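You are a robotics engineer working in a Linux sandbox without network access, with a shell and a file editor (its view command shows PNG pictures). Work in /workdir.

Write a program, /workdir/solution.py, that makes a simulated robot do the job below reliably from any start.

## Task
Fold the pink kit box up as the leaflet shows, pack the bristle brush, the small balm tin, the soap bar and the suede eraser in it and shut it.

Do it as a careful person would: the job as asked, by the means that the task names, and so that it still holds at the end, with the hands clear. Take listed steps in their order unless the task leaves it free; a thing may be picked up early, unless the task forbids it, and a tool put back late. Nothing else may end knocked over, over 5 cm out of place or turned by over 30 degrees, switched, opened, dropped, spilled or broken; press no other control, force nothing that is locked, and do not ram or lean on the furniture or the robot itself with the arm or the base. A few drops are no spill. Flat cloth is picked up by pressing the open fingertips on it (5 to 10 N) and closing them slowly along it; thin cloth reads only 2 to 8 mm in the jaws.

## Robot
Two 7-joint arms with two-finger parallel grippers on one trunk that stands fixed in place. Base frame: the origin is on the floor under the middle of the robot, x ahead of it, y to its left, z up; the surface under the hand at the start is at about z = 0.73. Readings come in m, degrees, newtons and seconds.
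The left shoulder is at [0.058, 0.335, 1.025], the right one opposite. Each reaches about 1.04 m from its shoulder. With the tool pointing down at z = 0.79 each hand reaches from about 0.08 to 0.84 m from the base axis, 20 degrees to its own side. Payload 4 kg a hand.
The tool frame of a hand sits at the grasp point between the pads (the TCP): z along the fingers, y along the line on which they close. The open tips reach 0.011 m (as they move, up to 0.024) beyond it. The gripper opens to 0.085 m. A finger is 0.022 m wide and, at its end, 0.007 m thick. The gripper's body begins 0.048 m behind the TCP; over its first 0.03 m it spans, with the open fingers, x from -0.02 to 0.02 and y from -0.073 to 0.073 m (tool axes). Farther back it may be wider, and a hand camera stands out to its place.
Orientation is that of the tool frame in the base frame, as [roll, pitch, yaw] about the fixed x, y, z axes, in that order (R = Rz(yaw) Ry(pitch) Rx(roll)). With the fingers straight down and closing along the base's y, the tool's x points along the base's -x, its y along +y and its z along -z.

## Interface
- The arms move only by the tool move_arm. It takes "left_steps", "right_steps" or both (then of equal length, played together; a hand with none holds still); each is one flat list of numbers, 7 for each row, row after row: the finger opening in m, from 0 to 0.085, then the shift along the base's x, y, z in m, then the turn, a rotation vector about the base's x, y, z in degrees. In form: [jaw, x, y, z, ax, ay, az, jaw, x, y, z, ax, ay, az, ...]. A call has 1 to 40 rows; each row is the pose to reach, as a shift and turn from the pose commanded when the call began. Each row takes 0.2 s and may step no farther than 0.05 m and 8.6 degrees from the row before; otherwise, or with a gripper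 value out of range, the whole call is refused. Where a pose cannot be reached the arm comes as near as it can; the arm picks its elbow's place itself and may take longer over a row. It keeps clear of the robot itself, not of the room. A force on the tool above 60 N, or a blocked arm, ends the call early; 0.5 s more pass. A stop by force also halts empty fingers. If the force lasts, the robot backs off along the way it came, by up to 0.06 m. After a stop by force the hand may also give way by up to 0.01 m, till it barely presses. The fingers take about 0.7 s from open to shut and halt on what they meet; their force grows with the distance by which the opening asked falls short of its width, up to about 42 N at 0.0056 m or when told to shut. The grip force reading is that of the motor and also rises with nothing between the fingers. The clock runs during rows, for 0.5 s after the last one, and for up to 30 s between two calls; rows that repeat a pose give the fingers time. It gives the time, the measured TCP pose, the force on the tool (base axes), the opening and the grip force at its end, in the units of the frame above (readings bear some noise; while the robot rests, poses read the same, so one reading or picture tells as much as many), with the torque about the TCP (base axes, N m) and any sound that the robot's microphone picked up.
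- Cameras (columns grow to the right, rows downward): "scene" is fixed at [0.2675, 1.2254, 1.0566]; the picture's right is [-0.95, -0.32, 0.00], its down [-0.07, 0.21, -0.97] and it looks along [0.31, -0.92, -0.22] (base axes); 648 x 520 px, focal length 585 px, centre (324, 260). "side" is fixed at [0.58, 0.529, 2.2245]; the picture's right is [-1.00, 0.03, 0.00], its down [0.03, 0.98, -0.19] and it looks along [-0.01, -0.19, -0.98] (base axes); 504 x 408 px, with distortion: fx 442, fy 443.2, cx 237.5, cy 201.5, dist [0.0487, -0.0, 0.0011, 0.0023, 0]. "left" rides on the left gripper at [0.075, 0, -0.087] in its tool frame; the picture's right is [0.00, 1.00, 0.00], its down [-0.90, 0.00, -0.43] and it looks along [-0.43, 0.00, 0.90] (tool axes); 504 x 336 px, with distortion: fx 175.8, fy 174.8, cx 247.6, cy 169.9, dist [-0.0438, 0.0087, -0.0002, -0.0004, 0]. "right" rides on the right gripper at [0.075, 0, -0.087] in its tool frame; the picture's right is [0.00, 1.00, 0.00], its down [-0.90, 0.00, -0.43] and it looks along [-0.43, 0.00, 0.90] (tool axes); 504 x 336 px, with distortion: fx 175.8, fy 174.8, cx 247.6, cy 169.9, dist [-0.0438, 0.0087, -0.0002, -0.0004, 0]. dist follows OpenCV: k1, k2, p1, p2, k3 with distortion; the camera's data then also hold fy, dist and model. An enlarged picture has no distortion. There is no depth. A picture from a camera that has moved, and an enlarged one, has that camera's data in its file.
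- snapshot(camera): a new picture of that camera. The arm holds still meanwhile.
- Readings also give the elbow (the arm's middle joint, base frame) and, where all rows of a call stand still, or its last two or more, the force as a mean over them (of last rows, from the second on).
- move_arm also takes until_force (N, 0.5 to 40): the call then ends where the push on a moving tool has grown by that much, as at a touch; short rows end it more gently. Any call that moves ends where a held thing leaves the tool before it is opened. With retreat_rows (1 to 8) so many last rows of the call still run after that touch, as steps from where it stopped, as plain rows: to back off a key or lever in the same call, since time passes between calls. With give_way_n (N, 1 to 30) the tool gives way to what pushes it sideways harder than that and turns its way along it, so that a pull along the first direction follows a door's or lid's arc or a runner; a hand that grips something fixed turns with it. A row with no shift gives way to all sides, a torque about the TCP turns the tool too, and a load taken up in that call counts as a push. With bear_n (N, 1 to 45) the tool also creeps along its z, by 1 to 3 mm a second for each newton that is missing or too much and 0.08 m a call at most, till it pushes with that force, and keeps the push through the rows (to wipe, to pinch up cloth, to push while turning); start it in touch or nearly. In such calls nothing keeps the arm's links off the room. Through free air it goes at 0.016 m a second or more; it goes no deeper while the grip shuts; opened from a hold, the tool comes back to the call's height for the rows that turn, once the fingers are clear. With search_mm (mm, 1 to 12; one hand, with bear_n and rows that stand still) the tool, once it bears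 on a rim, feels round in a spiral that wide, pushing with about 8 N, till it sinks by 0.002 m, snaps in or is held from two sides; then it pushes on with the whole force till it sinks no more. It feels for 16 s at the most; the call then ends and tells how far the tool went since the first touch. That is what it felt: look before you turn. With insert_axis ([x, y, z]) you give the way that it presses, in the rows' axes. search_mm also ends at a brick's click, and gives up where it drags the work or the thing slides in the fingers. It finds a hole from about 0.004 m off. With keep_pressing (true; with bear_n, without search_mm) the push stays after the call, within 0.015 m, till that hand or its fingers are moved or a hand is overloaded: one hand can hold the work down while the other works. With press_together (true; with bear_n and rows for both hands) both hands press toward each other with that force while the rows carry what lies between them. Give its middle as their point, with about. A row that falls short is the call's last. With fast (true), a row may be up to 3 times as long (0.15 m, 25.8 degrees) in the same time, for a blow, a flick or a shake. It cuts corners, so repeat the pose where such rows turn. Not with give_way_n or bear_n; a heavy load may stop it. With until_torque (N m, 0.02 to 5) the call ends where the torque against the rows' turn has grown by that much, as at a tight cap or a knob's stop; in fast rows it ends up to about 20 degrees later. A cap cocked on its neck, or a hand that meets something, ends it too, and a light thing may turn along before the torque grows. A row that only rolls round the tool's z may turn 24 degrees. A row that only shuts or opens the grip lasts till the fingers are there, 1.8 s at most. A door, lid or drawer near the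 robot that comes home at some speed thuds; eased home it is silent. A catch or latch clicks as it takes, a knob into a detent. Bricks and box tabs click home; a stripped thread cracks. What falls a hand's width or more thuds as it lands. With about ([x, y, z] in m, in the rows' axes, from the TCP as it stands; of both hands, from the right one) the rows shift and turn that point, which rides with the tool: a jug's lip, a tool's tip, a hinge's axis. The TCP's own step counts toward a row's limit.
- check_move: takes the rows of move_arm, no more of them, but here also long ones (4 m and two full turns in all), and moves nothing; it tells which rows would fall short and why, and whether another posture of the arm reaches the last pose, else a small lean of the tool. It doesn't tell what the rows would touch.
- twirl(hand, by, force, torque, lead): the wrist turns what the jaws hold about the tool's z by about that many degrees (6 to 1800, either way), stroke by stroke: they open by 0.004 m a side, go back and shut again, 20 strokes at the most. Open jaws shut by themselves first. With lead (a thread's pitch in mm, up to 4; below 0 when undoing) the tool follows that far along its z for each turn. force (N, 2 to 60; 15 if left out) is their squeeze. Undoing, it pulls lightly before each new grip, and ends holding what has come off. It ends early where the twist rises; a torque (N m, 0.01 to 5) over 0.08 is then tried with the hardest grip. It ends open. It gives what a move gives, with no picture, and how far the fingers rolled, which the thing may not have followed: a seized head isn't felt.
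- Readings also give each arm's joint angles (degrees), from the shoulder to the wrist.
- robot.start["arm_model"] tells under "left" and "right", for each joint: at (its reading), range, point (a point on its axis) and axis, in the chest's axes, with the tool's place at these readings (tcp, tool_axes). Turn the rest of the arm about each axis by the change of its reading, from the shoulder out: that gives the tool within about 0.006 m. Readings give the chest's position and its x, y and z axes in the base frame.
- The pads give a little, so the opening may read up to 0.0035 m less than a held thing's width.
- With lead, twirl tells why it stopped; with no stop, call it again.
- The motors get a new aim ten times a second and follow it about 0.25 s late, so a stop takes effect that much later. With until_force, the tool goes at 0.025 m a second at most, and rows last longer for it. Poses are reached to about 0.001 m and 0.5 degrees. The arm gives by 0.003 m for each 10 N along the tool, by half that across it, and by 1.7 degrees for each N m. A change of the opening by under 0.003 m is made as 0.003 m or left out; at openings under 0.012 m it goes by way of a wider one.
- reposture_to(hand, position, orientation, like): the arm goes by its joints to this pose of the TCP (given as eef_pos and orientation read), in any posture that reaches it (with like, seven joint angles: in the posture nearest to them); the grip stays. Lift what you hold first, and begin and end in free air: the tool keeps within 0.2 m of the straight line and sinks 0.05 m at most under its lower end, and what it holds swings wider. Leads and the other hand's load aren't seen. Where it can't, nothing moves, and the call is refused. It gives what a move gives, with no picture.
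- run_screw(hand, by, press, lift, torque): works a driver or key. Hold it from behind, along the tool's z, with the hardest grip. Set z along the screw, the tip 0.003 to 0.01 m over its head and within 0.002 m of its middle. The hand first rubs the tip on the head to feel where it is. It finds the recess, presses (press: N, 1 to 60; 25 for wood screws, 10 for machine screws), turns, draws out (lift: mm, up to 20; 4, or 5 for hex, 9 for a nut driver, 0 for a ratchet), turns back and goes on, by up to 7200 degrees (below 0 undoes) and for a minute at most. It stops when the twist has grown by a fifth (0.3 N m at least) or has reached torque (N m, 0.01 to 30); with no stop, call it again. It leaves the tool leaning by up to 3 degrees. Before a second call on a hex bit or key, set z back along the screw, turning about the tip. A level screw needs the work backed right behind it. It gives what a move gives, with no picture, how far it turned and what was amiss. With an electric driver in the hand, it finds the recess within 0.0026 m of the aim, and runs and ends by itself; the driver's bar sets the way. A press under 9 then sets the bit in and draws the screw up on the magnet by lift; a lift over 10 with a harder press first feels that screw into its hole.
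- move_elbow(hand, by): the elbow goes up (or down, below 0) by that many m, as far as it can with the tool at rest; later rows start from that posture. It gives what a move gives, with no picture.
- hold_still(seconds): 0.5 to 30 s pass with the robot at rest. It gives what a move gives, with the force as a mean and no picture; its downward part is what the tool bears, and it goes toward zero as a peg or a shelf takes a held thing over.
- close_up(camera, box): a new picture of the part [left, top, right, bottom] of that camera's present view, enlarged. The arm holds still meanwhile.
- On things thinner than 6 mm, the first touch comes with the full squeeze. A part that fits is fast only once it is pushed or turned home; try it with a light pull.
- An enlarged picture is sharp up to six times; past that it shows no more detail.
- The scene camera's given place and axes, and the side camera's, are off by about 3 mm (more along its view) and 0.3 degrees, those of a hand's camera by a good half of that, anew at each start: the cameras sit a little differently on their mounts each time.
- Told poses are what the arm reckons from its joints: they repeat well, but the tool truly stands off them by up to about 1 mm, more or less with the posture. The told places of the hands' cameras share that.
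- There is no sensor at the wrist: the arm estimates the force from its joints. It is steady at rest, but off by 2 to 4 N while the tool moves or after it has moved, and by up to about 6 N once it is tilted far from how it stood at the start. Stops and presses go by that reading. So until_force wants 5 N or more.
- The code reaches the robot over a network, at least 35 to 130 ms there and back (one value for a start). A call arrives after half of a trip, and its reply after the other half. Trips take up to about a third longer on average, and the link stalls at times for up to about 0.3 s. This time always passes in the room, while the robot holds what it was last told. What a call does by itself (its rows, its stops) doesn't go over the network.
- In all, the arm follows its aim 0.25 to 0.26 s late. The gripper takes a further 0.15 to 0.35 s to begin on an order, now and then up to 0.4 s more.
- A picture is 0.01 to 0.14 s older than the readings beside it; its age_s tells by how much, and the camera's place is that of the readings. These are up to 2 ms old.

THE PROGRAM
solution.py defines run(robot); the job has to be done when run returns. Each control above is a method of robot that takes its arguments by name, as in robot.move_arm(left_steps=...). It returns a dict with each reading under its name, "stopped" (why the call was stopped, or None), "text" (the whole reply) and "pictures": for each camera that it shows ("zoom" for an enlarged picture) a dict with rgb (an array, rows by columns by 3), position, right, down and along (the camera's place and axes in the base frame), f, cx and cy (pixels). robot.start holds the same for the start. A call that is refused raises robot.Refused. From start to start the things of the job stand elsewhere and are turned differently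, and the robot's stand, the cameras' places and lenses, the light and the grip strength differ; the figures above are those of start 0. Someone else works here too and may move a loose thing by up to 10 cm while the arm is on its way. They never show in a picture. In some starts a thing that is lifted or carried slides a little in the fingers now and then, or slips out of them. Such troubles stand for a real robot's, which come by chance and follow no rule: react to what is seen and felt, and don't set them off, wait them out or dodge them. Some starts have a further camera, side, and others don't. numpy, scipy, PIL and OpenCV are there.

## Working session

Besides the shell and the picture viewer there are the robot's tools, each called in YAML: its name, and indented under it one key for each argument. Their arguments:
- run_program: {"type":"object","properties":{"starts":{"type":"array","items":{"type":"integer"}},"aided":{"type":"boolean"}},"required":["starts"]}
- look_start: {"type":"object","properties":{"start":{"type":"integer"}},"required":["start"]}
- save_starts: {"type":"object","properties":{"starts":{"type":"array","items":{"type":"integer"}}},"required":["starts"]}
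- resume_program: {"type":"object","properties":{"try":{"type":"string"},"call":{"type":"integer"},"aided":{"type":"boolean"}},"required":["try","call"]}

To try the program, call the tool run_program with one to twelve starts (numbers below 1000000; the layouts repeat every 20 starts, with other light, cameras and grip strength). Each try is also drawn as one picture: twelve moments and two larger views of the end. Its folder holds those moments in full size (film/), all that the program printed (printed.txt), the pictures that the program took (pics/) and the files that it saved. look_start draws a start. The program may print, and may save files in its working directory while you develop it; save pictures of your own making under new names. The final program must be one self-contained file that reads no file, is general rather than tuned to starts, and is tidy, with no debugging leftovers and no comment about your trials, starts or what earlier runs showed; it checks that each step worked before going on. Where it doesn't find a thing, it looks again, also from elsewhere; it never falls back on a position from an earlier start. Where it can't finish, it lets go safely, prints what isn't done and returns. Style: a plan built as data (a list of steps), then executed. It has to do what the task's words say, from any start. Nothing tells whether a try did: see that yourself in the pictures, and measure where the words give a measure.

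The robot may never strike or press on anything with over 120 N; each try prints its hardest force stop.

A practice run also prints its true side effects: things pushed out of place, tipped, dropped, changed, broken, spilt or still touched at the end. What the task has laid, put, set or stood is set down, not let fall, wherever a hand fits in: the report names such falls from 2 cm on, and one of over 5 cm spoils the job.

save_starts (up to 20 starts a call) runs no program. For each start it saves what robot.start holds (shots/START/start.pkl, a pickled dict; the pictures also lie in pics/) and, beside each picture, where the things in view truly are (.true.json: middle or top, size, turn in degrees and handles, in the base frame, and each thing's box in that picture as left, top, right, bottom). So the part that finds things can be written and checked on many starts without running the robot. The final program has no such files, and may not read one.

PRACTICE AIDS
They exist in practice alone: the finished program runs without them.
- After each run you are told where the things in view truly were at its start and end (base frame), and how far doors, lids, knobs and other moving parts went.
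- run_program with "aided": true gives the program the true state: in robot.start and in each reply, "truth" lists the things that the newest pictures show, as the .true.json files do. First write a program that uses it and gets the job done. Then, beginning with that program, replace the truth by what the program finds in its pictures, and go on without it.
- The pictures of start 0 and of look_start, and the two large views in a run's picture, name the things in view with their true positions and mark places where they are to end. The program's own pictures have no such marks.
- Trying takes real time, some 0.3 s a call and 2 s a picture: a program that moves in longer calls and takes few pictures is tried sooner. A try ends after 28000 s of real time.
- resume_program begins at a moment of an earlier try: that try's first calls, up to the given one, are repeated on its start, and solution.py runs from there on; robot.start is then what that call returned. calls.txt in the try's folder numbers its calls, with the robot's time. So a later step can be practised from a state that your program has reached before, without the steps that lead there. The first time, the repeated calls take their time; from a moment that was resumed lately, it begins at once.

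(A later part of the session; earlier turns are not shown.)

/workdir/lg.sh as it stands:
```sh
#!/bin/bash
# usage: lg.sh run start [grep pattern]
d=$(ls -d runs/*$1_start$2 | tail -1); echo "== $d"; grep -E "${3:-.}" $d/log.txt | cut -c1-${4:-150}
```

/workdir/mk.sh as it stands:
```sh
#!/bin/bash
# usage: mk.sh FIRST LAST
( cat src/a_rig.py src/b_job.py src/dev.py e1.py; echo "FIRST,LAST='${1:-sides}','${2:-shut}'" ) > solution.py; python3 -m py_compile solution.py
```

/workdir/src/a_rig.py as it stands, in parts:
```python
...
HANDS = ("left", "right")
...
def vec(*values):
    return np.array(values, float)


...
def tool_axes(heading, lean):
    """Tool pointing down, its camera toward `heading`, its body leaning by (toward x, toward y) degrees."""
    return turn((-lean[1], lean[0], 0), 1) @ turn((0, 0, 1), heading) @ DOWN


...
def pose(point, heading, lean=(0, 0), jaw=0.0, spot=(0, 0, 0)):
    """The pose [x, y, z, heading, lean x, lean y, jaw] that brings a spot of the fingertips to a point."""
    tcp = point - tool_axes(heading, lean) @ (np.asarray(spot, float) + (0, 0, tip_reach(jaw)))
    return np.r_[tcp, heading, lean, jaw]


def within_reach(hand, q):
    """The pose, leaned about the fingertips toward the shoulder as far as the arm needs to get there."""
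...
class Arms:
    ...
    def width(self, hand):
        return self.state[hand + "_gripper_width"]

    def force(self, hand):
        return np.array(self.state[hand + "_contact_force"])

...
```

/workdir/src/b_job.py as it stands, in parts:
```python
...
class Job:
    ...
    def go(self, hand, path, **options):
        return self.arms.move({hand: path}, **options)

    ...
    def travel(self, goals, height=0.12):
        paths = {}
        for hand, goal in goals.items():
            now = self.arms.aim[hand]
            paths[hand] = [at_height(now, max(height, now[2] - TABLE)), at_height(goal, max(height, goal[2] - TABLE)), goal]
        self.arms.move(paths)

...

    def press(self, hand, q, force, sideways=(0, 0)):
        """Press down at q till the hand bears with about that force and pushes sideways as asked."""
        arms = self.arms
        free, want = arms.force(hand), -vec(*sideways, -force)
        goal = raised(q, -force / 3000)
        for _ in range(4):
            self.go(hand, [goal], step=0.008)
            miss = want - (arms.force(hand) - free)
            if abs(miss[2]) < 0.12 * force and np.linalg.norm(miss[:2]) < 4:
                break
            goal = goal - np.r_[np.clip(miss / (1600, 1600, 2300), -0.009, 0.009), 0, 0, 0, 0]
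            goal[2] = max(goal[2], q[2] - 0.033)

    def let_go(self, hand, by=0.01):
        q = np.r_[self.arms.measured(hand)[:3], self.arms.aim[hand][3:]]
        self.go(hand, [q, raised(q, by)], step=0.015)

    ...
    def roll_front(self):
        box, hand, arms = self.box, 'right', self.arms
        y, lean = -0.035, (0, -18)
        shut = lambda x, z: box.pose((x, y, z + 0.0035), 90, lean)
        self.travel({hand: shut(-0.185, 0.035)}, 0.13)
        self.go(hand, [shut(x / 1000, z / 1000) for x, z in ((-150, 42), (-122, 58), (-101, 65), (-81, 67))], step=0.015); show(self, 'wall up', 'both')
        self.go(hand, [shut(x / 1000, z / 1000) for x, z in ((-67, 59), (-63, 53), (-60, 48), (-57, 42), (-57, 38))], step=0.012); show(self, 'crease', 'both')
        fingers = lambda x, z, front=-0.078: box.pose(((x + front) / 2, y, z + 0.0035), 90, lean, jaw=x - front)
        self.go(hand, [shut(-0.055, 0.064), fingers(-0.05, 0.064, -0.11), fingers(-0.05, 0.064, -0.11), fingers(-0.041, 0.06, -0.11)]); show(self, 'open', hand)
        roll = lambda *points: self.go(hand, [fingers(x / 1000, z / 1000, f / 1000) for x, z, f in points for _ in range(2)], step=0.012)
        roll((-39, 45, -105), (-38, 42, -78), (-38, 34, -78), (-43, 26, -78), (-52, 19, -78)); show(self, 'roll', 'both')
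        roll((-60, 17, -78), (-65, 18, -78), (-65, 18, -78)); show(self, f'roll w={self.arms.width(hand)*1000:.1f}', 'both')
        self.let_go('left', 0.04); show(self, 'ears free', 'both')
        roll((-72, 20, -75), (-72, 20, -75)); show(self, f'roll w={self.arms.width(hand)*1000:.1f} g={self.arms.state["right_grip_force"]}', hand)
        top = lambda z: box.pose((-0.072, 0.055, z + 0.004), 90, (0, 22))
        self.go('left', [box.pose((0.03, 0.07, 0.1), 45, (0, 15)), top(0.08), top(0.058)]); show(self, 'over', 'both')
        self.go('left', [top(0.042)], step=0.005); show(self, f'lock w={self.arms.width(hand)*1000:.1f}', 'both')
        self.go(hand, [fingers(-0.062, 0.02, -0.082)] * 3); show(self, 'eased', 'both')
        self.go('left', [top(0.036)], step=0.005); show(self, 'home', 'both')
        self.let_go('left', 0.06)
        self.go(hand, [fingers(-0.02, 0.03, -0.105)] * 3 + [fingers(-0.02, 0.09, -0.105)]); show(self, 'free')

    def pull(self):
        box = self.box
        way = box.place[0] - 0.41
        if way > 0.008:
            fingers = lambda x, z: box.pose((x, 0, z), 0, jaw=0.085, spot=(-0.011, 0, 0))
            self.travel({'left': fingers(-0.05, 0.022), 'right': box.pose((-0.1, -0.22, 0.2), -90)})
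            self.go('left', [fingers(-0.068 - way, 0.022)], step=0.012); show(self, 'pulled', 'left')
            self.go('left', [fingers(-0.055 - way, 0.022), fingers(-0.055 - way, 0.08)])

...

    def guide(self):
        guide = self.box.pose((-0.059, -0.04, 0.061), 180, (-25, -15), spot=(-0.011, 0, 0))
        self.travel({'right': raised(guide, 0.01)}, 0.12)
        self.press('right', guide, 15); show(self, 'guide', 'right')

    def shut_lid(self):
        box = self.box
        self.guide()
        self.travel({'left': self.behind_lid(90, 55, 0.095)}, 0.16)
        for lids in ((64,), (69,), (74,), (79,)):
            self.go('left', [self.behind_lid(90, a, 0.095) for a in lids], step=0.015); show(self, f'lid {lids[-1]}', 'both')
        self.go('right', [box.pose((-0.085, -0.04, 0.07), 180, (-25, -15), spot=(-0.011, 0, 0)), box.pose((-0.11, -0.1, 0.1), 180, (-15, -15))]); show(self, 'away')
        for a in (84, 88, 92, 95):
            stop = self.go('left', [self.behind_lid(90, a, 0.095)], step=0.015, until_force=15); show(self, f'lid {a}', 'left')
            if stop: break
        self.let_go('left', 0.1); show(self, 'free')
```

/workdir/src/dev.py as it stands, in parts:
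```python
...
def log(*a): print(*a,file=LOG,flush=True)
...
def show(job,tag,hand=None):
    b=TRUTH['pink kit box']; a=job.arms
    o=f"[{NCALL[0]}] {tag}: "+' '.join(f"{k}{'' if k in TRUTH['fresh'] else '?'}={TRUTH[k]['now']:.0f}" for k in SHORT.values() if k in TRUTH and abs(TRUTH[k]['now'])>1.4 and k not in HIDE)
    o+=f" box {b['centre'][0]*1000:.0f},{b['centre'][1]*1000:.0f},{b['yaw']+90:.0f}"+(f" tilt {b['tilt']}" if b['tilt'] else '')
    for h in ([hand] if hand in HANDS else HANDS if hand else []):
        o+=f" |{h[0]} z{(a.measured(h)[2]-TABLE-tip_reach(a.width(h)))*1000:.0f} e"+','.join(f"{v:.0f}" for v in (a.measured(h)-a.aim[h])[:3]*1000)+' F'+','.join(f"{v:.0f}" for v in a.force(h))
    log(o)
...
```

run_program:
  starts: [9,6,7,11]
  aided: true

```text
start 9: the program ran to its end; ended at 208 s after 119 calls; force stops 0; side effects: none; picture: runs/047_start9/film.png
truly, at the start (base frame, m): pink kit box middle [0.561, 0.262, 0.731], turned -92.0 degrees; bristle brush middle [0.605, -0.06, 0.749], turned -90.0 degrees; pink kit box inside top [0.563, 0.262, 0.733], turned -92.0 degrees; small balm tin middle [0.53, 0.005, 0.748], turned -90.0 degrees; soap bar middle [0.525, -0.088, 0.748], turned -86.0 degrees; suede eraser middle [0.452, -0.03, 0.747], turned -95.0 degrees; pink kit box left side middle [0.565, 0.378, 0.731], turned to 0.0 degrees (shut 90.0, open 0.0); pink kit box left front ear middle [0.463, 0.382, 0.731], turned to -0.0 degrees (shut 90.0, open 0.0); pink kit box front wall middle [0.46, 0.266, 0.731], turned to -0.0 degrees (shut 90.0, open 0.0); pink kit box wall top middle [0.432, 0.267, 0.731], turned to -0.0 degrees (shut 90.0, open 0.0); pink kit box inner wall middle [0.405, 0.268, 0.731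], turned to 0.0 degrees (shut 90.0, open 0.0); pink kit box left back ear middle [0.666, 0.375, 0.731], turned to 0.0 degrees (shut 90.0, open 0.0); pink kit box back wall middle [0.663, 0.259, 0.731], turned to -0.0 degrees (shut 90.0, open 0.0); pink kit box right side middle [0.557, 0.146, 0.731], turned to 0.0 degrees (shut 90.0, open 0.0); pink kit box right front ear middle [0.455, 0.15, 0.731], turned to -0.0 degrees (shut 90.0, open 0.0); goods board middle [0.53, -0.04, 0.734], turned -90.0 degrees
truly, at the end (base frame, m): pink kit box middle [0.57, 0.27, 0.732], turned -93.0 degrees; bristle brush middle [0.605, -0.06, 0.749], turned -90.0 degrees; pink kit box inside top [0.571, 0.27, 0.733], turned -93.0 degrees; small balm tin middle [0.53, 0.005, 0.748], turned -90.0 degrees; soap bar middle [0.525, -0.088, 0.748], turned -86.0 degrees; suede eraser middle [0.452, -0.03, 0.747], turned -95.0 degrees; pink kit box left back ear middle [0.648, 0.34, 0.764], turned to 86.6 degrees (shut 90.0, open 0.0); pink kit box right back ear middle [0.641, 0.193, 0.764], turned to 85.4 degrees (shut 90.0, open 0.0); pink kit box left side middle [0.574, 0.37, 0.755], turned to 70.7 degrees (shut 90.0, open 0.0); pink kit box right side middle [0.565, 0.171, 0.755], turned to 70.7 degrees (shut 90.0, open 0.0); pink kit box left front ear middle [0.498, 0.346, 0.764], turned to 86.4 degrees (shut 90.0, open 0.0); pink kit box right front ear middle [0.491, 0.202, 0.764], turned to 86.3 degrees (shut 90.0, open 0.0); pink kit box inner wall middle [0.485, 0.274, 0.787], turned to 66.0 degrees (shut 90.0, open 0.0); pink kit box back wall middle [0.671, 0.265, 0.732], turned to -0.0 degrees (shut 90.0, open 0.0); pink kit box wall top middle [0.463, 0.275, 0.774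], turned to 37.0 degrees (shut 90.0, open 0.0); pink kit box front wall middle [0.478, 0.275, 0.751], turned to 52.1 degrees (shut 90.0, open 0.0)
truly, parts that move: pink kit box left side turns from 90 (shut) to 0 (open) degrees: 0 at the start, 0 to 136.5 on the way, 70.7 at the end; pink kit box left front ear turns from 90 (shut) to 0 (open) degrees: -0 at the start, -3.5 to 172 on the way, 86.4 at the end; pink kit box front wall turns from 90 (shut) to 0 (open) degrees: -0 at the start, -0.1 to 90.6 on the way, 52.1 at the end; pink kit box wall top turns from 90 (shut) to 0 (open) degrees: -0 at the start, -0 to 68.9 on the way, 37 at the end; pink kit box inner wall turns from 90 (shut) to 0 (open) degrees: 0 at the start, 0 to 114.4 on the way, 66 at the end; pink kit box left back ear turns from 90 (shut) to 0 (open) degrees: 0 at the start, -3.5 to 172 on the way, 86.6 at the end; pink kit box back wall turns from 90 (shut) to 0 (open) degrees: -0 at the start, -0 to 0.7 on the way, -0 at the end; pink kit box right side turns from 90 (shut) to 0 (open) degrees: 0 at the start, 0 to 135.6 on the way, 70.7 at the end

start 6: the program ran to its end; ended at 468 s after 258 calls; force stops 0; side effects: none; picture: runs/047_start6/film.png
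truly, at the start (base frame, m): pink kit box middle [0.485, 0.055, 0.731], turned -90.0 degrees; bristle brush middle [0.555, -0.26, 0.749], turned -90.0 degrees; pink kit box inside top [0.487, 0.055, 0.733], turned -90.0 degrees; small balm tin middle [0.48, -0.195, 0.748], turned -90.0 degrees; soap bar middle [0.475, -0.288, 0.748], turned -86.0 degrees; suede eraser middle [0.402, -0.23, 0.747], turned -95.0 degrees; pink kit box back wall middle [0.587, 0.055, 0.731], turned to -0.0 degrees (shut 90.0, open 0.0); pink kit box left side middle [0.485, 0.171, 0.731], turned to 0.0 degrees (shut 90.0, open 0.0); pink kit box left back ear middle [0.586, 0.171, 0.731], turned to 0.0 degrees (shut 90.0, open 0.0); pink kit box front wall middle [0.384, 0.055, 0.731], turned to -0.0 degrees (shut 90.0, open 0.0); pink kit box lid middle [0.683, 0.055, 0.731], turned to 0.0 degrees (shut 90.0, open 0.0); pink kit box left lid wing middle [0.686, 0.161, 0.731], turned to 0.0 degrees (shut 90.0, open 0.0); pink kit box left front ear middle [0.383, 0.171, 0.731], turned to -0.0 degrees (shut 90.0, open 0.0); pink kit box right side middle [0.485, -0.061, 0.731], turned to 0.0 degrees (shut 90.0, open 0.0); pink kit box right back ear middle [0.586, -0.061, 0.731], turned to 0.0 degrees (shut 90.0, open 0.0); pink kit box wall top middle [0.356, 0.055, 0.731], turned to -0.0 degrees (shut 90.0, open 0.0)
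truly, at the end (base frame, m): pink kit box middle [0.394, 0.052, 0.731], turned -89.0 degrees; bristle brush middle [0.424, 0.091, 0.743], turned -88.0 degrees; pink kit box inside top [0.396, 0.052, 0.733], turned -89.0 degrees; small balm tin middle [0.371, 0.09, 0.742], turned -88.0 degrees; soap bar middle [0.461, -0.18, 0.748], turned -84.0 degrees; suede eraser middle [0.369, 0.012, 0.741], turned -88.0 degrees; pink kit box right lid wing middle [0.399, -0.036, 0.765], turned to 87.6 degrees (shut 90.0, open 0.0); pink kit box left lid wing middle [0.394, 0.14, 0.765], turned to 87.6 degrees (shut 90.0, open 0.0); pink kit box lid middle [0.4, 0.052, 0.783], turned to 89.2 degrees (shut 90.0, open 0.0); pink kit box right back ear middle [0.469, -0.011, 0.756], turned to 89.5 degrees (shut 90.0, open 0.0); pink kit box left back ear middle [0.466, 0.118, 0.756], turned to 89.5 degrees (shut 90.0, open 0.0); pink kit box right side middle [0.397, -0.04, 0.756], turned to 89.1 degrees (shut 90.0, open 0.0); pink kit box left side middle [0.392, 0.144, 0.756], turned to 89.1 degrees (shut 90.0, open 0.0); pink kit box back wall middle [0.471, 0.054, 0.756], turned to 88.5 degrees (shut 90.0, open 0.0); pink kit box wall top middle [0.321, 0.05, 0.781], turned to 78.8 degrees (shut 90.0, open 0.0); pink kit box right front ear middle [0.322, -0.013, 0.757], turned to 89.6 degrees (shut 90.0, open 0.0)
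truly, parts that move: pink kit box back wall turns from 90 (shut) to 0 (open) degrees: -0 at the start, -1.4 to 90.6 on the way, 88.5 at the end; pink kit box left side turns from 90 (shut) to 0 (open) degrees: 0 at the start, 0 to 137.2 on the way, 89.1 at the end; pink kit box left back ear turns from 90 (shut) to 0 (open) degrees: 0 at the start, -4.6 to 172 on the way, 89.5 at the end; pink kit box front wall turns from 90 (shut) to 0 (open) degrees: -0 at the start, -0.1 to 90.6 on the way, 89.5 at the end; pink kit box lid turns from 90 (shut) to 0 (open) degrees: 0 at the start, -0.5 to 89.5 on the way, 89.2 at the end; pink kit box left lid wing turns from 90 (shut) to 0 (open) degrees: 0 at the start, 0 to 94 on the way, 87.6 at the end; pink kit box left front ear turns from 90 (shut) to 0 (open) degrees: -0 at the start, -4.6 to 172 on the way, 89.6 at the end; pink kit box right side turns from 90 (shut) to 0 (open) degrees: 0 at the start, 0 to 137 on the way, 89.1 at the end

start 7: the program ran to its end; ended at 497 s after 265 calls; force stops 0; side effects: none; picture: runs/047_start7/film.png
truly, at the start (base frame, m): pink kit box middle [0.567, 0.167, 0.731], turned -91.0 degrees; bristle brush middle [0.605, -0.16, 0.749], turned -90.0 degrees; pink kit box inside top [0.569, 0.167, 0.733], turned -91.0 degrees; small balm tin middle [0.53, -0.095, 0.748], turned -90.0 degrees; soap bar middle [0.525, -0.188, 0.748], turned -86.0 degrees; suede eraser middle [0.452, -0.13, 0.747], turned -95.0 degrees; goods board middle [0.53, -0.14, 0.734], turned -90.0 degrees; pink kit box left front ear middle [0.467, 0.285, 0.731], turned to -0.0 degrees (shut 90.0, open 0.0); pink kit box front wall middle [0.466, 0.168, 0.731], turned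 to -0.0 degrees (shut 90.0, open 0.0); pink kit box wall top middle [0.438, 0.169, 0.731], turned to -0.0 degrees (shut 90.0, open 0.0); pink kit box left side middle [0.569, 0.283, 0.731], turned to 0.0 degrees (shut 90.0, open 0.0); pink kit box inner wall middle [0.411, 0.169, 0.731], turned to 0.0 degrees (shut 90.0, open 0.0); pink kit box right front ear middle [0.463, 0.052, 0.731], turned to -0.0 degrees (shut 90.0, open 0.0); pink kit box left back ear middle [0.67, 0.282, 0.731], turned to 0.0 degrees (shut 90.0, open 0.0); pink kit box back wall middle [0.669, 0.166, 0.731], turned to -0.0 degrees (shut 90.0, open 0.0); pink kit box right side middle [0.566, 0.051, 0.731], turned to 0.0 degrees (shut 90.0, open 0.0)
truly, at the end (base frame, m): pink kit box middle [0.409, 0.173, 0.731], turned -91.0 degrees; bristle brush middle [0.44, 0.21, 0.743], turned -91.0 degrees; pink kit box inside top [0.411, 0.173, 0.733], turned -91.0 degrees; small balm tin middle [0.387, 0.211, 0.742], turned -91.0 degrees; soap bar middle [0.438, 0.132, 0.742], turned -91.0 degrees; suede eraser middle [0.382, 0.132, 0.741], turned -90.0 degrees; pink kit box lid middle [0.421, 0.173, 0.801], turned to 77.4 degrees (shut 90.0, open 0.0); pink kit box right lid wing middle [0.412, 0.085, 0.784], turned to 86.9 degrees (shut 90.0, open 0.0); pink kit box left lid wing middle [0.414, 0.261, 0.784], turned to 87.0 degrees (shut 90.0, open 0.0); pink kit box lid flap middle [0.346, 0.174, 0.803], turned to 86.2 degrees (shut 90.0, open 0.0); pink kit box right side middle [0.408, 0.081, 0.756], turned to 88.5 degrees (shut 90.0, open 0.0); pink kit box left back ear middle [0.484, 0.236, 0.757], turned to 89.2 degrees (shut 90.0, open 0.0); pink kit box left side middle [0.411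, 0.265, 0.756], turned to 88.5 degrees (shut 90.0, open 0.0); pink kit box wall top middle [0.336, 0.174, 0.781], turned to 77.8 degrees (shut 90.0, open 0.0); pink kit box right back ear middle [0.482, 0.107, 0.757], turned to 89.2 degrees (shut 90.0, open 0.0); pink kit box back wall middle [0.488, 0.172, 0.756], turned to 85.8 degrees (shut 90.0, open 0.0)
truly, parts that move: pink kit box left front ear turns from 90 (shut) to 0 (open) degrees: -0 at the start, -2.8 to 171.3 on the way, 89.8 at the end; pink kit box front wall turns from 90 (shut) to 0 (open) degrees: -0 at the start, -0.1 to 90.6 on the way, 89.6 at the end; pink kit box wall top turns from 90 (shut) to 0 (open) degrees: -0 at the start, -0 to 82.7 on the way, 77.8 at the end; pink kit box left side turns from 90 (shut) to 0 (open) degrees: 0 at the start, 0 to 136.1 on the way, 88.5 at the end; pink kit box inner wall turns from 90 (shut) to 0 (open) degrees: 0 at the start, 0 to 113.1 on the way, 101.2 at the end; pink kit box right front ear turns from 90 (shut) to 0 (open) degrees: -0 at the start, -3.7 to 171.6 on the way, 89.8 at the end; pink kit box left back ear turns from 90 (shut) to 0 (open) degrees: 0 at the start, -2.8 to 172 on the way, 89.2 at the end; pink kit box back wall turns from 90 (shut) to 0 (open) degrees: -0 at the start, -1.4 to 90.7 on the way, 85.8 at the end

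start 11: the program ran to its end; ended at 482 s after 258 calls; force stops 0; side effects: none; picture: runs/047_start11/film.png
truly, at the start (base frame, m): pink kit box middle [0.435, 0.155, 0.731], turned -90.0 degrees; bristle brush middle [0.505, -0.16, 0.749], turned -90.0 degrees; pink kit box inside top [0.437, 0.155, 0.733], turned -90.0 degrees; small balm tin middle [0.43, -0.095, 0.748], turned -90.0 degrees; soap bar middle [0.425, -0.188, 0.748], turned -86.0 degrees; suede eraser middle [0.352, -0.13, 0.747], turned -95.0 degrees; pink kit box left back ear middle [0.536, 0.271, 0.731], turned to 0.0 degrees (shut 90.0, open 0.0); pink kit box left side middle [0.435, 0.271, 0.731], turned to 0.0 degrees (shut 90.0, open 0.0); pink kit box back wall middle [0.537, 0.155, 0.731], turned to -0.0 degrees (shut 90.0, open 0.0); pink kit box left lid wing middle [0.636, 0.261, 0.731], turned to 0.0 degrees (shut 90.0, open 0.0); pink kit box lid middle [0.633, 0.155, 0.731], turned to 0.0 degrees (shut 90.0, open 0.0); pink kit box left front ear middle [0.333, 0.271, 0.731], turned to -0.0 degrees (shut 90.0, open 0.0); pink kit box front wall middle [0.334, 0.155, 0.731], turned to -0.0 degrees (shut 90.0, open 0.0); goods board middle [0.43, -0.14, 0.734], turned -90.0 degrees; pink kit box right back ear middle [0.536, 0.039, 0.731], turned to 0.0 degrees (shut 90.0, open 0.0); pink kit box right side middle [0.435, 0.039, 0.731], turned to 0.0 degrees (shut 90.0, open 0.0)
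truly, at the end (base frame, m): pink kit box middle [0.411, 0.153, 0.731], turned -89.0 degrees; bristle brush middle [0.441, 0.191, 0.743], turned -89.0 degrees; pink kit box inside top [0.413, 0.153, 0.733], turned -89.0 degrees; small balm tin middle [0.388, 0.191, 0.742], turned -89.0 degrees; soap bar middle [0.439, 0.114, 0.742], turned -89.0 degrees; suede eraser middle [0.385, 0.113, 0.741], turned -89.0 degrees; pink kit box right lid wing middle [0.42, 0.065, 0.803], turned to 86.9 degrees (shut 90.0, open 0.0); pink kit box lid flap middle [0.359, 0.152, 0.836], turned to 91.6 degrees (shut 90.0, open 0.0); pink kit box left lid wing middle [0.416, 0.241, 0.803], turned to 86.9 degrees (shut 90.0, open 0.0); pink kit box lid middle [0.43, 0.153, 0.817], turned to 63.8 degrees (shut 90.0, open 0.0); pink kit box right side middle [0.413, 0.061, 0.756], turned to 89.0 degrees (shut 90.0, open 0.0); pink kit box left side middle [0.41, 0.245, 0.756], turned to 89.0 degrees (shut 90.0, open 0.0); pink kit box left back ear middle [0.481, 0.219, 0.756], turned to 93.8 degrees (shut 90.0, open 0.0); pink kit box right back ear middle [0.483, 0.09, 0.756], turned to 95.5 degrees (shut 90.0, open 0.0); pink kit box wall top middle [0.338, 0.152, 0.781], turned to 87.0 degrees (shut 90.0, open 0.0); pink kit box right front ear middle [0.339, 0.089, 0.757], turned to 89.6 degrees (shut 90.0, open 0.0)
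truly, parts that move: pink kit box left back ear turns from 90 (shut) to 0 (open) degrees: 0 at the start, -3.6 to 172 on the way, 93.8 at the end; pink kit box left side turns from 90 (shut) to 0 (open) degrees: 0 at the start, 0 to 136.6 on the way, 89 at the end; pink kit box back wall turns from 90 (shut) to 0 (open) degrees: -0 at the start, -2.1 to 90.7 on the way, 90.6 at the end; pink kit box left lid wing turns from 90 (shut) to 0 (open) degrees: 0 at the start, 0 to 94.3 on the way, 86.9 at the end; pink kit box lid turns from 90 (shut) to 0 (open) degrees: 0 at the start, -0.5 to 65 on the way, 63.8 at the end; pink kit box left front ear turns from 90 (shut) to 0 (open) degrees: -0 at the start, -3.7 to 171.5 on the way, 89.6 at the end; pink kit box front wall turns from 90 (shut) to 0 (open) degrees: -0 at the start, -0.1 to 90.5 on the way, 89.4 at the end; pink kit box right back ear turns from 90 (shut) to 0 (open) degrees: 0 at the start, -4.5 to 172 on the way, 95.5 at the end
```

```bash
cd /workdir; for s in 9 6 7 11; do ./lg.sh 047 $s "LOOK (front|locked|packed|lowered|shut)|FAILED|STOP|NOTE|roll w|home" 130 | grep -v "left the tool"; done
```

```text
== runs/047_start9
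[94] == LOOK front t=154.3: sL=70 sR=70 feL=89 feR=89 fw?=36 in=25 box 567,268,-2
[108] roll w=13.2: sL=92 sR=92 fw=90 top=66 in=106 box 567,270,-2 |l z36 e6,-1,15 F0,-0,22 |r z22 e1,0,2 F-1,1,5
[110] roll w=9.2 g=29.3: sL=88 sR=88 fw=90 top=66 in=114 box 567,269,-2 |r z22 e1,0,0 F0,1,-1
[114] home: sL=88 sR=88 fw=91 top=69 in=110 box 567,269,-2 |l z55 e1,-0,17 F-8,0,36 |r z23 e0,-1,1 F-0,0,0
[119] == LOOK locked t=208.3: sL=71 sR=71 feL=86 feR=86 beL=87 beR=85 fw=52 top=37 in=66 box 570,270,-3
FAILED lock
== runs/047_start6
[89] == LOOK front t=143.7: sL=70 sR=71 feL=89 feR=88 fw?=34 in=21 box 487,55,0
[103] roll w=15.1: sL=92 sR=92 fw=89 top=75 in=95 box 486,58,1 |l z37 e4,-3,14 F-0,-2,19 |r z20 e1,0,-0 F3,1,-0
[105] roll w=9.2 g=23.4: sL=88 sR=88 fw=90 top=71 in=109 box 486,57,0 |r z22 e-0,0,0 F-1,2,-2
   NOTE 108 heard: click, click
[109] home: sL=89 sR=89 fw=91 top=81 in=98 box 486,57,0 |l z54 e0,-1,16 F-3,2,34 |r z23 e-0,0,1 F-1,0,0
[114] == LOOK locked t=197.2: sL=89 sR=89 feL=90 feR=90 beL=86 beR=84 fw=90 top=81 in=98 box 490,58,0
   NOTE 211 heard: thud
[222] == LOOK packed t=392.2: top=79 bw=32 wL=46 wR=46 flap=90 box 402,53,2
[239] == LOOK lowered t=433.0: top=79 bw=84 lid=63 wL=86 wR=86 flap=90 box 394,52,1
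   NOTE 240 right hand out of reach, : row 31 (row 31: joint 7 at its end (1 is at the shoulder); short by 0.005 m and 6.0 degrees
   NOTE 241 right hand out of reach, : row 1 (row 1: joint 7 at its end (1 is at the shoulder); short by 0.005 m and 4.0 degrees)
   NOTE 242 right hand out of reach, : row 2 (row 2: joint 7 at its end (1 is at the shoulder); short by 0.006 m and 5.0 degrees)
[258] == LOOK shut t=468.3: top=79 bw=88 lid=89 wL=88 wR=88 flap?=15 box 394,52,1
== runs/047_start7
[94] == LOOK front t=162.9: sL=70 sR=71 feL=89 feR=89 fw?=36 in=24 box 572,169,-1
[109] roll w=13.6: sL=92 sR=92 fw=89 top=67 in=105 box 573,170,-1 |l z32 e3,-1,8 F-2,1,16 |r z21 e1,-0,1 F4,-0,1
[111] roll w=9.2 g=18.9: sL=88 sR=88 fw=90 top=67 in=113 box 571,171,-1 |r z22 e-1,-0,0 F2,-1,-2
   NOTE 114 heard: click, click
[115] home: sL=89 sR=89 fw=91 top=82 in=97 box 571,170,-1 |l z53 e1,-1,15 F-7,2,34 |r z23 e-1,0,0 F1,0,-0
[120] == LOOK locked t=218.2: sL=89 sR=89 feL=90 feR=90 beL=91 beR=89 fw=90 top=83 in=96 box 572,170,-1
[227] == LOOK packed t=423.4: top=78 bw=36 wL=46 wR=46 flap=91 box 412,172,0
   NOTE 247 right hand out of reach, : row 6 (row 6: joint 7 at its end (1 is at the shoulder); short by 0.003 m and 6.0 degrees)
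[249] == LOOK lowered t=468.4: top=78 bw?=91 lid=66 wL=86 wR=86 flap=91 box 410,173,-1
   NOTE 250 right hand out of reach, : row 27 (row 27: the arm would meet the robot's body; short by 0.005 m and 7.0 degrees)
   NOTE 251 right hand out of reach, : row 1 (row 1: the arm would meet the robot's body; short by 0.005 m and 2.0 degrees)
   NOTE 252 right hand out of reach, : row 1 (row 1: the arm would meet the robot's body; short by 0.005 m and 2.0 degrees)
   STOP 253 stopped in row 1 (right hand): the arm was blocked (hand on something outside); the commanded pose is now the measured
   STOP 254 stopped in row 1 (right hand): the arm was blocked (hand on something outside); the commanded pose is now the measured
   NOTE 260 right hand out of reach, : row 1 (row 1: the arm would meet the robot's body; short by 0.018 m and 7.0 degrees)
   NOTE 263 right hand out of reach, : row 26 (row 26: joint 7 at its end (1 is at the shoulder); short by 0.006 m and 8.0 degrees
[265] == LOOK shut t=496.4: top=78 bw=86 lid=77 wL=87 wR=87 flap=86 box 409,173,-1
FAILED shut
== runs/047_start11
[88] == LOOK front t=157.2: sL=70 sR=71 feL=89 feR=89 fw=37 in=19 box 440,156,0
[102] roll w=14.1: sL=92 sR=92 fw=90 top=71 in=102 box 441,155,1 |l z33 e4,-2,9 F2,-1,16 |r z20 e1,-0,-1 F4,1,-0
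[105] roll w=9.5 g=16.3: sL=88 sR=88 fw=90 top=70 in=110 box 439,155,0 tilt 1 |r z22 e-0,0,0 F2,1,0
   NOTE 108 heard: click, click
[109] home: sL=89 sR=89 fw=90 top=87 in=92 box 440,154,0 |l z53 e1,-0,15 F-1,-2,41 |r z23 e-0,-0,1 F2,3,0
[114] == LOOK locked t=212.1: sL=89 sR=89 feL=90 feR=90 beL=86 beR=87 fw=89 top=88 in=91 box 446,155,0
[221] == LOOK packed t=411.1: top=87 bw=35 wL=46 wR=46 flap=92 box 414,153,1
   NOTE 240 right hand out of reach, : row 7 (row 7: joint 7 at its end (1 is at the shoulder); short by 0.006 m and 9.0 degrees)
[242] == LOOK lowered t=457.9: top=87 bw?=91 lid=64 wL=87 wR=87 flap=92 box 411,153,1
   NOTE 243 right hand out of reach, : row 27 (row 27: the arm would meet the robot's body; short by 0.002 m and 3.0 degrees)
   NOTE 244 right hand out of reach, : row 1 (row 1: the arm would meet the robot's body; short by 0.004 m and 1.0 degrees)
   NOTE 245 right hand out of reach, : row 1 (row 1: the arm would meet the robot's body; short by 0.006 m and 2.0 degrees)
   NOTE 246 right hand out of reach, : row 1 (row 1: the arm would meet the robot's body; short by 0.006 m and 1.0 degrees)
   NOTE 247 right hand out of reach, : row 1 (row 1: the arm would meet the robot's body; short by 0.006 m and 1.0 degrees)
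   STOP 248 stopped in row 2 (right hand): the arm was blocked (arm near the robot's body); the commanded pose is now the measured
   STOP 249 stopped in row 1 (right hand): the arm was blocked (hand on something outside); the commanded pose is now the measured
   STOP 250 stopped in row 1 (right hand): the arm was blocked (arm near the robot's body); the commanded pose is now the measured
   STOP 251 stopped in row 1 (right hand): the arm was blocked (arm near the robot's body); the commanded pose is now the measured
   STOP 252 stopped in row 1 (right hand): the arm was blocked (arm near the robot's body); the commanded pose is now the measured
   NOTE 253 right hand out of reach, : row 1 (row 1: the arm would meet the robot's body; short by 0.016 m and 5.0 degrees)
   STOP 254 stopped in row 1 (right hand): the arm was blocked (arm near the robot's body); the commanded pose is now the measured
   STOP 255 stopped in row 2 (right hand): the arm was blocked (arm near the robot's body); the commanded pose is now the measured
   NOTE 256 right hand out of reach, : row 27 (row 27: joint 7 at its end (1 is at the shoulder); short by 0.004 m and 8.0 degrees
[258] == LOOK shut t=481.7: top=87 bw?=91 lid=64 wL=87 wR=87 flap=92 box 411,153,1
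FAILED shut
```

```bash
cd /workdir && python3 - <<'E'
import pickle,numpy as np
s=pickle.load(open('shots/0/start.pkl','rb'))
np.set_printoptions(precision=3,suppress=True,linewidth=200)
for h in ('left','right'):
    m=s['arm_model'][h]
    print(h,list(m.keys()))
    for k in m: print(' ',k,np.array(m[k]).round(3).tolist())
E
./lg.sh 047 11 | sed -n '/LOOK packed/,/LOOK lowered/p' | cut -c1-200 | tail -7; ./lg.sh 047 6 | sed -n '/LOOK goods/,/LOOK packed/p' | cut -c1-150;  ./lg.sh 047 6 | sed -n '/LOOK lowered/,$p' | cut -c1-150
```

```text
left ['at', 'range', 'point', 'axis', 'slides', 'tcp', 'tool_axes']
  at [-17.81, 24.25, -41.65, 90.35, 16.71, 71.79, 153.37]
  range [[-175.0, 175.0], [-126.0, 126.0], [-175.0, 175.0], [2.0, 145.0], [-175.0, 175.0], [-117.0, 117.0], [-175.0, 175.0]]
  point [[0.06, 0.33, -0.128], [0.058, 0.335, 0.0], [0.139, 0.368, 0.192], [0.219, 0.388, 0.385], [0.394, 0.294, 0.322], [0.484, 0.249, 0.289], [0.483, 0.249, 0.121]]
  axis [[0.0, 0.0, -1.0], [-0.306, 0.952, 0.0], [0.391, 0.126, 0.912], [0.348, 0.897, -0.273], [0.849, -0.425, -0.312], [0.448, 0.894, 0.0], [0.0, 0.0, -1.0]]
   STOP 235 stopped in row 2 (left hand): the held thing left the tool; the commanded pose is now the measured one
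[236] lid 48: top?=87 bw?=91 lid=54 wL=91 wR=91 flap=92 box 411,153,1 |l z108 e1,2,1 F0,6,3 |r z107 e1,-3,0 F2,-8,3
[237] lid 54: top?=87 bw?=91 lid=65 wL=92 wR=92 flap=92 box 411,153,1 |l z95 e1,2,0 F3,6,2 |r z95 e1,-3,1 F3,-8,5
[238] ease: top?=87 bw?=91 lid=64 wL=87 wR=87 flap=92 box 411,153,1 |l z94 e-0,-1,-0 F2,-3,1 |r z95 e-1,2,0 F1,3,-1
[239] lift: top?=87 bw?=91 lid=64 wL=87 wR=87 flap=92 box 411,153,1 |l z134 e0,-1,0 F1,-0,-0 |r z134 e-1,1,-0 F1,2,-0
   NOTE 240 right hand out of reach, : row 7 (row 7: joint 7 at its end (1 is at the shoulder); short by 0.006 m and 9.0 degrees)
[242] == LOOK lowered t=457.9: top=87 bw?=91 lid=64 wL=87 wR=87 flap=92 box 411,153,1
[198] == LOOK goods t=334.6: top?=79 bw?=33 wL=46 wR=46 flap?=90 box 404,53,2
[200] grip bristle brush w=28.0 g=18.6: top?=79 bw=33 wL=46 wR=46 flap?=90 box 404,53,2 |r z13 e-0,1,-0 F-0,2,1
[202] down: top=79 bw=33 wL?=46 wR?=46 flap?=90 box 404,53,2 |r z7 e0,0,0 F-0,1,-1
[205] grip small balm tin w=50.4 g=18.6: top=79 bw=33 wL=46 wR=46 flap?=90 box 404,53,2 |r z13 e0,0,0 F-1,2,0
[207] down: top=79 bw=33 wL?=46 wR?=46 flap?=90 box 404,53,2 |r z7 e0,0,0 F1,0,0
[210] grip soap bar w=40.0 g=17.8: top?=79 bw?=33 wL=46 wR=46 flap=90 box 404,53,2 |r z13 e-0,1,0 F-1,1,-1
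   STOP 211 stopped in row 8 (right hand): the held thing left the tool; the commanded pose is now the measured one
   NOTE 211 heard: thud
[213] down: top=79 bw=33 wL?=46 wR?=46 flap?=90 box 404,53,2 |r z3 e-0,-0,-0 F0,1,0
[216] grip suede eraser w=28.0 g=18.9: top=79 bw?=33 wL=46 wR=46 flap?=90 box 404,53,2 |r z13 e0,0,0 F1,2,2
[218] down: top=79 bw=33 wL?=46 wR?=46 flap?=90 box 404,53,2 |r z7 e0,0,0 F-1,2,-0
[222] == LOOK packed t=392.2: top=79 bw=32 wL=46 wR=46 flap=90 box 402,53,2
[239] == LOOK lowered t=433.0: top=79 bw=84 lid=63 wL=86 wR=86 flap=90 box 394,52,1
   NOTE 240 right hand out of reach, : row 31 (row 31: joint 7 at its end (1 is at the shoulder); short by 0.005 m and 6.0 degrees)
   NOTE 241 right hand out of reach, : row 1 (row 1: joint 7 at its end (1 is at the shoulder); short by 0.005 m and 4.0 degrees)
   NOTE 242 right hand out of reach, : row 2 (row 2: joint 7 at its end (1 is at the shoulder); short by 0.006 m and 5.0 degrees)
[244] guide: top=79 bw?=84 lid=87 wL?=86 wR=88 flap=24 box 394,52,1 tilt 1 |r z55 e3,6,11 F2,6,20
[246] lid 64: top=79 bw=91 lid=87 wL=88 wR=88 flap=27 box 394,52,1 |l z92 e-0,0,-1 F1,0,-1 |r z54 e2,5,10 F1,6,18
[247] lid 69: top=79 bw=91 lid=87 wL=88 wR=88 flap=27 box 394,52,1 |l z85 e-0,-0,-0 F0,-0,-1 |r z54 e2,5,10 F0,6,18
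[248] lid 74: top=79 bw=91 lid=87 wL=88 wR=88 flap=27 box 394,52,1 |l z78 e-1,0,0 F-0,-0,-1 |r z54 e2,5,10 F1,6,18
[249] lid 79: top=79 bw=91 lid=87 wL=88 wR=88 flap=27 box 394,52,1 |l z70 e-1,-0,-0 F-1,0,-1 |r z54 e2,5,10 F0,6,19
[250] away: top=79 bw=90 lid=86 wL=88 wR=88 flap=41 box 394,52,1
[251] lid 84: top=79 bw=90 lid=86 wL=88 wR=88 flap=42 box 394,52,1 |l z62 e-1,0,1 F1,-1,-1
[252] lid 88: top=79 bw=90 lid=86 wL=88 wR=88 flap=36 box 394,52,1 |l z58 e0,-0,3 F-1,1,7
[253] lid 92: top=79 bw=89 lid=88 wL=88 wR=88 flap=13 box 394,52,1 |l z55 e0,-0,6 F-1,3,13
[254] lid 95: top=79 bw=89 lid=90 wL=88 wR=88 flap=-7 box 394,52,1 |l z53 e0,-0,10 F-4,4,19
[255] free: top=79 bw=88 lid=89 wL=88 wR=88 flap=15 box 394,52,1
[258] == LOOK shut t=468.3: top=79 bw=88 lid=89 wL=88 wR=88 flap?=15 box 394,52,1Traceback (most recent call last):
  File "<stdin>", line 7, in <module>
numpy._core._exceptions._UFuncOutputCastingError: Cannot cast ufunc 'multiply' output from dtype('float64') to dtype('bool') with casting rule 'same_kind'
```

```bash
cd /workdir && cat > arm.py <<'E'
import pickle,numpy as np,sys
from scipy.spatial.transform import Rotation as Rot
from scipy.optimize import least_squares
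exec(open('src/a_rig.py').read())
S=pickle.load(open('shots/0/start.pkl','rb')); M=S['arm_model']; CH=np.array([0,0,1.0248])
def fk(h,q):
    m=M[h]; R=np.eye(3); t=np.zeros(3); pts=[]
    for a0,p,ax,a in zip(m['at'],m['point'],m['axis'],q):
        p=np.array(p); pts.append(R@p+t+CH); r=Rot.from_rotvec(np.array(ax)/np.linalg.norm(ax)*(a-a0),degrees=True).as_matrix()
        t=R@(p-r@p)+t; R=R@r
    return R@np.array(m['tcp'])+t+CH, R@np.array(m['tool_axes']).T, pts
def ik(h,qpose,j3,seed=None):
    qpose=within_reach(h,qpose); Rw=tool_axes(qpose[3],qpose[4:6])
    def f(x):
        q=np.r_[x[:2],j3,x[2:]]; p,R,_=fk(h,q); return np.r_[(p-qpose[:3])*300,Rot.from_matrix(R@Rw.T).as_rotvec(degrees=True)]
    a=np.array(M[h]['at']) if seed is None else seed
    r=least_squares(f,np.r_[a[:2],a[3:6],0 if seed is None else a[6]]); q=np.r_[r.x[:2],j3,r.x[2:]]; q[6]=(q[6]+180)%360-180
    return q,r.cost
if __name__=='__main__':
    np.set_printoptions(precision=2,suppress=True,linewidth=200)
    for h in HANDS:
        print(h,M[h]['at'],M[h]['range'],M[h]['axis'][0],M[h]['axis'][6]); p,R,_=fk(h,M[h]['at']); print(p,R.round(2).tolist())
    for name,h,q in (('look','right',pose(vec(.46,.06,.942),-90,(0,-15))),('look far','right',pose(vec(.61,.17,.942),-92,(0,-15))),('guide','right',pose(vec(.35,.11,.79),180,(-25,-15))),('guide6','right',pose(vec(.34,.01,.79),180,(-25,-15))),('guide0','right',pose(vec(.35,.15,.79),180,(-25,0)))):
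        print(name)
        for j3 in (-90,-54,-20,0,20,54):
            a,c=ik(h,q,j3); print('  ',a.round(0),round(c,3),'elbow',fk(h,a)[2][3])
E
python3 arm.py
```

```text
left [-17.81, 24.25, -41.65, 90.35, 16.71, 71.79, 153.37] [[-175.0, 175.0], [-126.0, 126.0], [-175.0, 175.0], [2.0, 145.0], [-175.0, 175.0], [-117.0, 117.0], [-175.0, 175.0]] [0.0, 0.0, -1.0] [0.0001, 0.0001, -1.0]
[0.48 0.25 1.  ] [[-1.0, -0.0, 0.0], [-0.0, 1.0, 0.0], [-0.0, 0.0, -1.0]]
right [-18.56, 29.68, -54.38, 81.36, 24.02, 81.06, 144.11] [[-175.0, 175.0], [-126.0, 126.0], [-175.0, 175.0], [2.0, 145.0], [-175.0, 175.0], [-117.0, 117.0], [-175.0, 175.0]] [0.0, 0.0, 1.0] [-0.0004, -0.0008, 1.0]
[ 0.5  -0.21  1.04] [[-1.0, 0.0, 0.0], [0.0, 1.0, 0.0], [-0.0, 0.0, -1.0]]
look
   [   1.   61.  -90.   81.   59.   79. -173.] 0.0 elbow [ 0.42 -0.34  1.24]
   [   8.   41.  -54.   81.   26.   61. -151.] 0.0 elbow [ 0.33 -0.3   1.35]
   [  25.   32.  -20.   82.   -1.   57. -131.] 0.0 elbow [ 0.26 -0.24  1.38]
   [  37.   30.    0.   83.  -14.   58. -121.] 0.0 elbow [ 0.23 -0.21  1.39]
   [  49.   31.   20.   83.  -26.   61. -111.] 0.0 elbow [ 0.21 -0.17  1.38]
   [ 68.  38.  54.  84. -47.  72. -97.] 0.0 elbow [ 0.17 -0.09  1.35]
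look far
   [  27.   71.  -90.   24.   74.   93. -146.] 0.0 elbow [ 0.42 -0.16  1.16]
   [  28.   65.  -54.   25.   38.   86. -141.] 0.0 elbow [ 0.4  -0.16  1.21]
   [  33.   61.  -20.   25.    6.   83. -133.] 0.0 elbow [ 0.37 -0.14  1.23]
   [  37.   60.    0.   26.  -12.   83. -129.] 0.0 elbow [ 0.35 -0.12  1.24]
   [  41.   60.   20.   26.  -30.   85. -124.] 0.0 elbow [ 0.34 -0.1   1.24]
   [  47.   63.   54.   27.  -61.   91. -118.] 0.0 elbow [ 0.32 -0.06  1.21]
guide
   [ 23.  81. -90. 116. 110.  95.  42.] 0.0 elbow [ 0.45 -0.18  1.1 ]
   [ 32.  51. -54. 116.  97.  54.  33.] 0.0 elbow [ 0.34 -0.17  1.29]
   [ 53.  38. -20. 117.  90.  28.  31.] 0.0 elbow [ 0.22 -0.13  1.36]
   [  67.   36.    0.  118.  -95.  -17. -148.] 0.0 elbow [ 0.16 -0.1   1.36]
   [  81.   37.   20.  118. -114.   -5. -132.] 0.0 elbow [ 0.1  -0.08  1.36]
   [ 103.   47.   54.  119.  -85.   19. -168.] 0.0 elbow [-0.   -0.02  1.31]
guide6
   [ 14.  77. -90. 133. 107.  94.  33.] 0.0 elbow [ 0.46 -0.25  1.12]
   [ 23.  45. -54. 134. 107.  51.  21.] 0.0 elbow [ 0.33 -0.22  1.33]
   [ 46.  33. -20. 134. 116.  27.   7.] 0.0 elbow [ 0.22 -0.17  1.38]
   [ 61.  31.   0. 135. -51. -18. 172.] 0.0 elbow [ 0.17 -0.14  1.39]
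   [  76.   32.   20.  136. -200.   12.  -41.] 0.0 elbow [ 0.12 -0.12  1.38]
   [  99.   41.   54.  136. -122.   21. -121.] 0.0 elbow [ 0.02 -0.05  1.34]
guide0
   [ 36.  82. -90.  92. 102. 105.  54.] 0.0 elbow [ 0.4  -0.1   1.09]
   [ 43.  58. -54.  93.  78.  71.  55.] 0.0 elbow [ 0.32 -0.09  1.25]
   [ 60.  46. -20.  93.  55.  49.  66.] 0.0 elbow [ 0.21 -0.07  1.32]
   [73. 44.  0. 94. 38. 41. 78.] 0.0 elbow [ 0.15 -0.05  1.33]
   [  85.   45.   20.   95. -163.  -35.  -85.] 0.0 elbow [ 0.09 -0.03  1.32]
   [104.  55.  54.  95. -30.  38. 134.] 0.0 elbow [-0.01  0.01  1.26]
```

```bash
cd /workdir && python3 - <<'E'
s=open('src/b_job.py').read()
a=s.index("        self.go('left', [top(0.042)], step=0.005)"); b=s.index("        self.let_go('left', 0.06)")
s=s[:a]+'''        free = arms.force('left')
        self.press('left', top(0.053), 25, free=free); show(self, f'lock w={self.arms.width(hand)*1000:.1f}', 'both')
        self.go(hand, [fingers(-0.063, 0.02, -0.081)] * 3); show(self, 'eased', 'both')
        self.press('left', top(0.053), 47, free=free); show(self, 'home', 'both')
'''+s[b:]
s=s.replace("def press(self, hand, q, force, sideways=(0, 0)):","def press(self, hand, q, force, sideways=(0, 0), free=None):")
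s=s.replace("free, want = arms.force(hand), -vec(*sideways, -force)","free, want = arms.force(hand) if free is None else free, -vec(*sideways, -force)")
s=s.replace("if abs(miss[2]) < 0.12 * force and","if abs(miss[2]) < min(0.12 * force, 4) and")
s=s.replace("way = box.place[0] - 0.41","way = box.place[0] - 0.44")
a=s.index("    def guide(self)"); b=s.index("    def shut_lid")
s=s[:a]+'''    def shoehorn(self, x, z):
        lean = (-23, -np.clip(100 * (self.box.place[1] - 0.13), 0, 14))
        return self.box.pose((x, -0.04, z), 180, lean, spot=(-0.011, 0, 0))

    def guide(self):
        self.travel({'right': self.shoehorn(-0.095, 0.067)}, 0.12)
        self.go('right', [self.shoehorn(-0.059, 0.067)], step=0.02)
        self.press('right', self.shoehorn(-0.059, 0.061), 15); show(self, 'guide', 'right')

'''+s[b:]
s=s.replace("[box.pose((-0.085, -0.04, 0.07), 180, (-25, -15), spot=(-0.011, 0, 0)), box.pose((-0.11, -0.1, 0.1), 180, (-15, -15))]","[self.shoehorn(-0.085, 0.07), box.pose((-0.11, -0.1, 0.1), 180, (-5, -15))]")
open('src/b_job.py','w').write(s)
s=open('src/dev.py').read()
s=s.replace("""    log(o)
_cams""","""    if 'LOOK' in tag or tag in ('guide',): o+=' J '+' '.join(h[0]+','.join(f"{a.state[h+'_joint angles'][k]:.0f}" for k in (2,4,5,6)) for h in HANDS)
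    log(o)
_cams""")
open('src/dev.py','w').write(s)
E
./mk.sh sides shut
```

```text
(no output)
```

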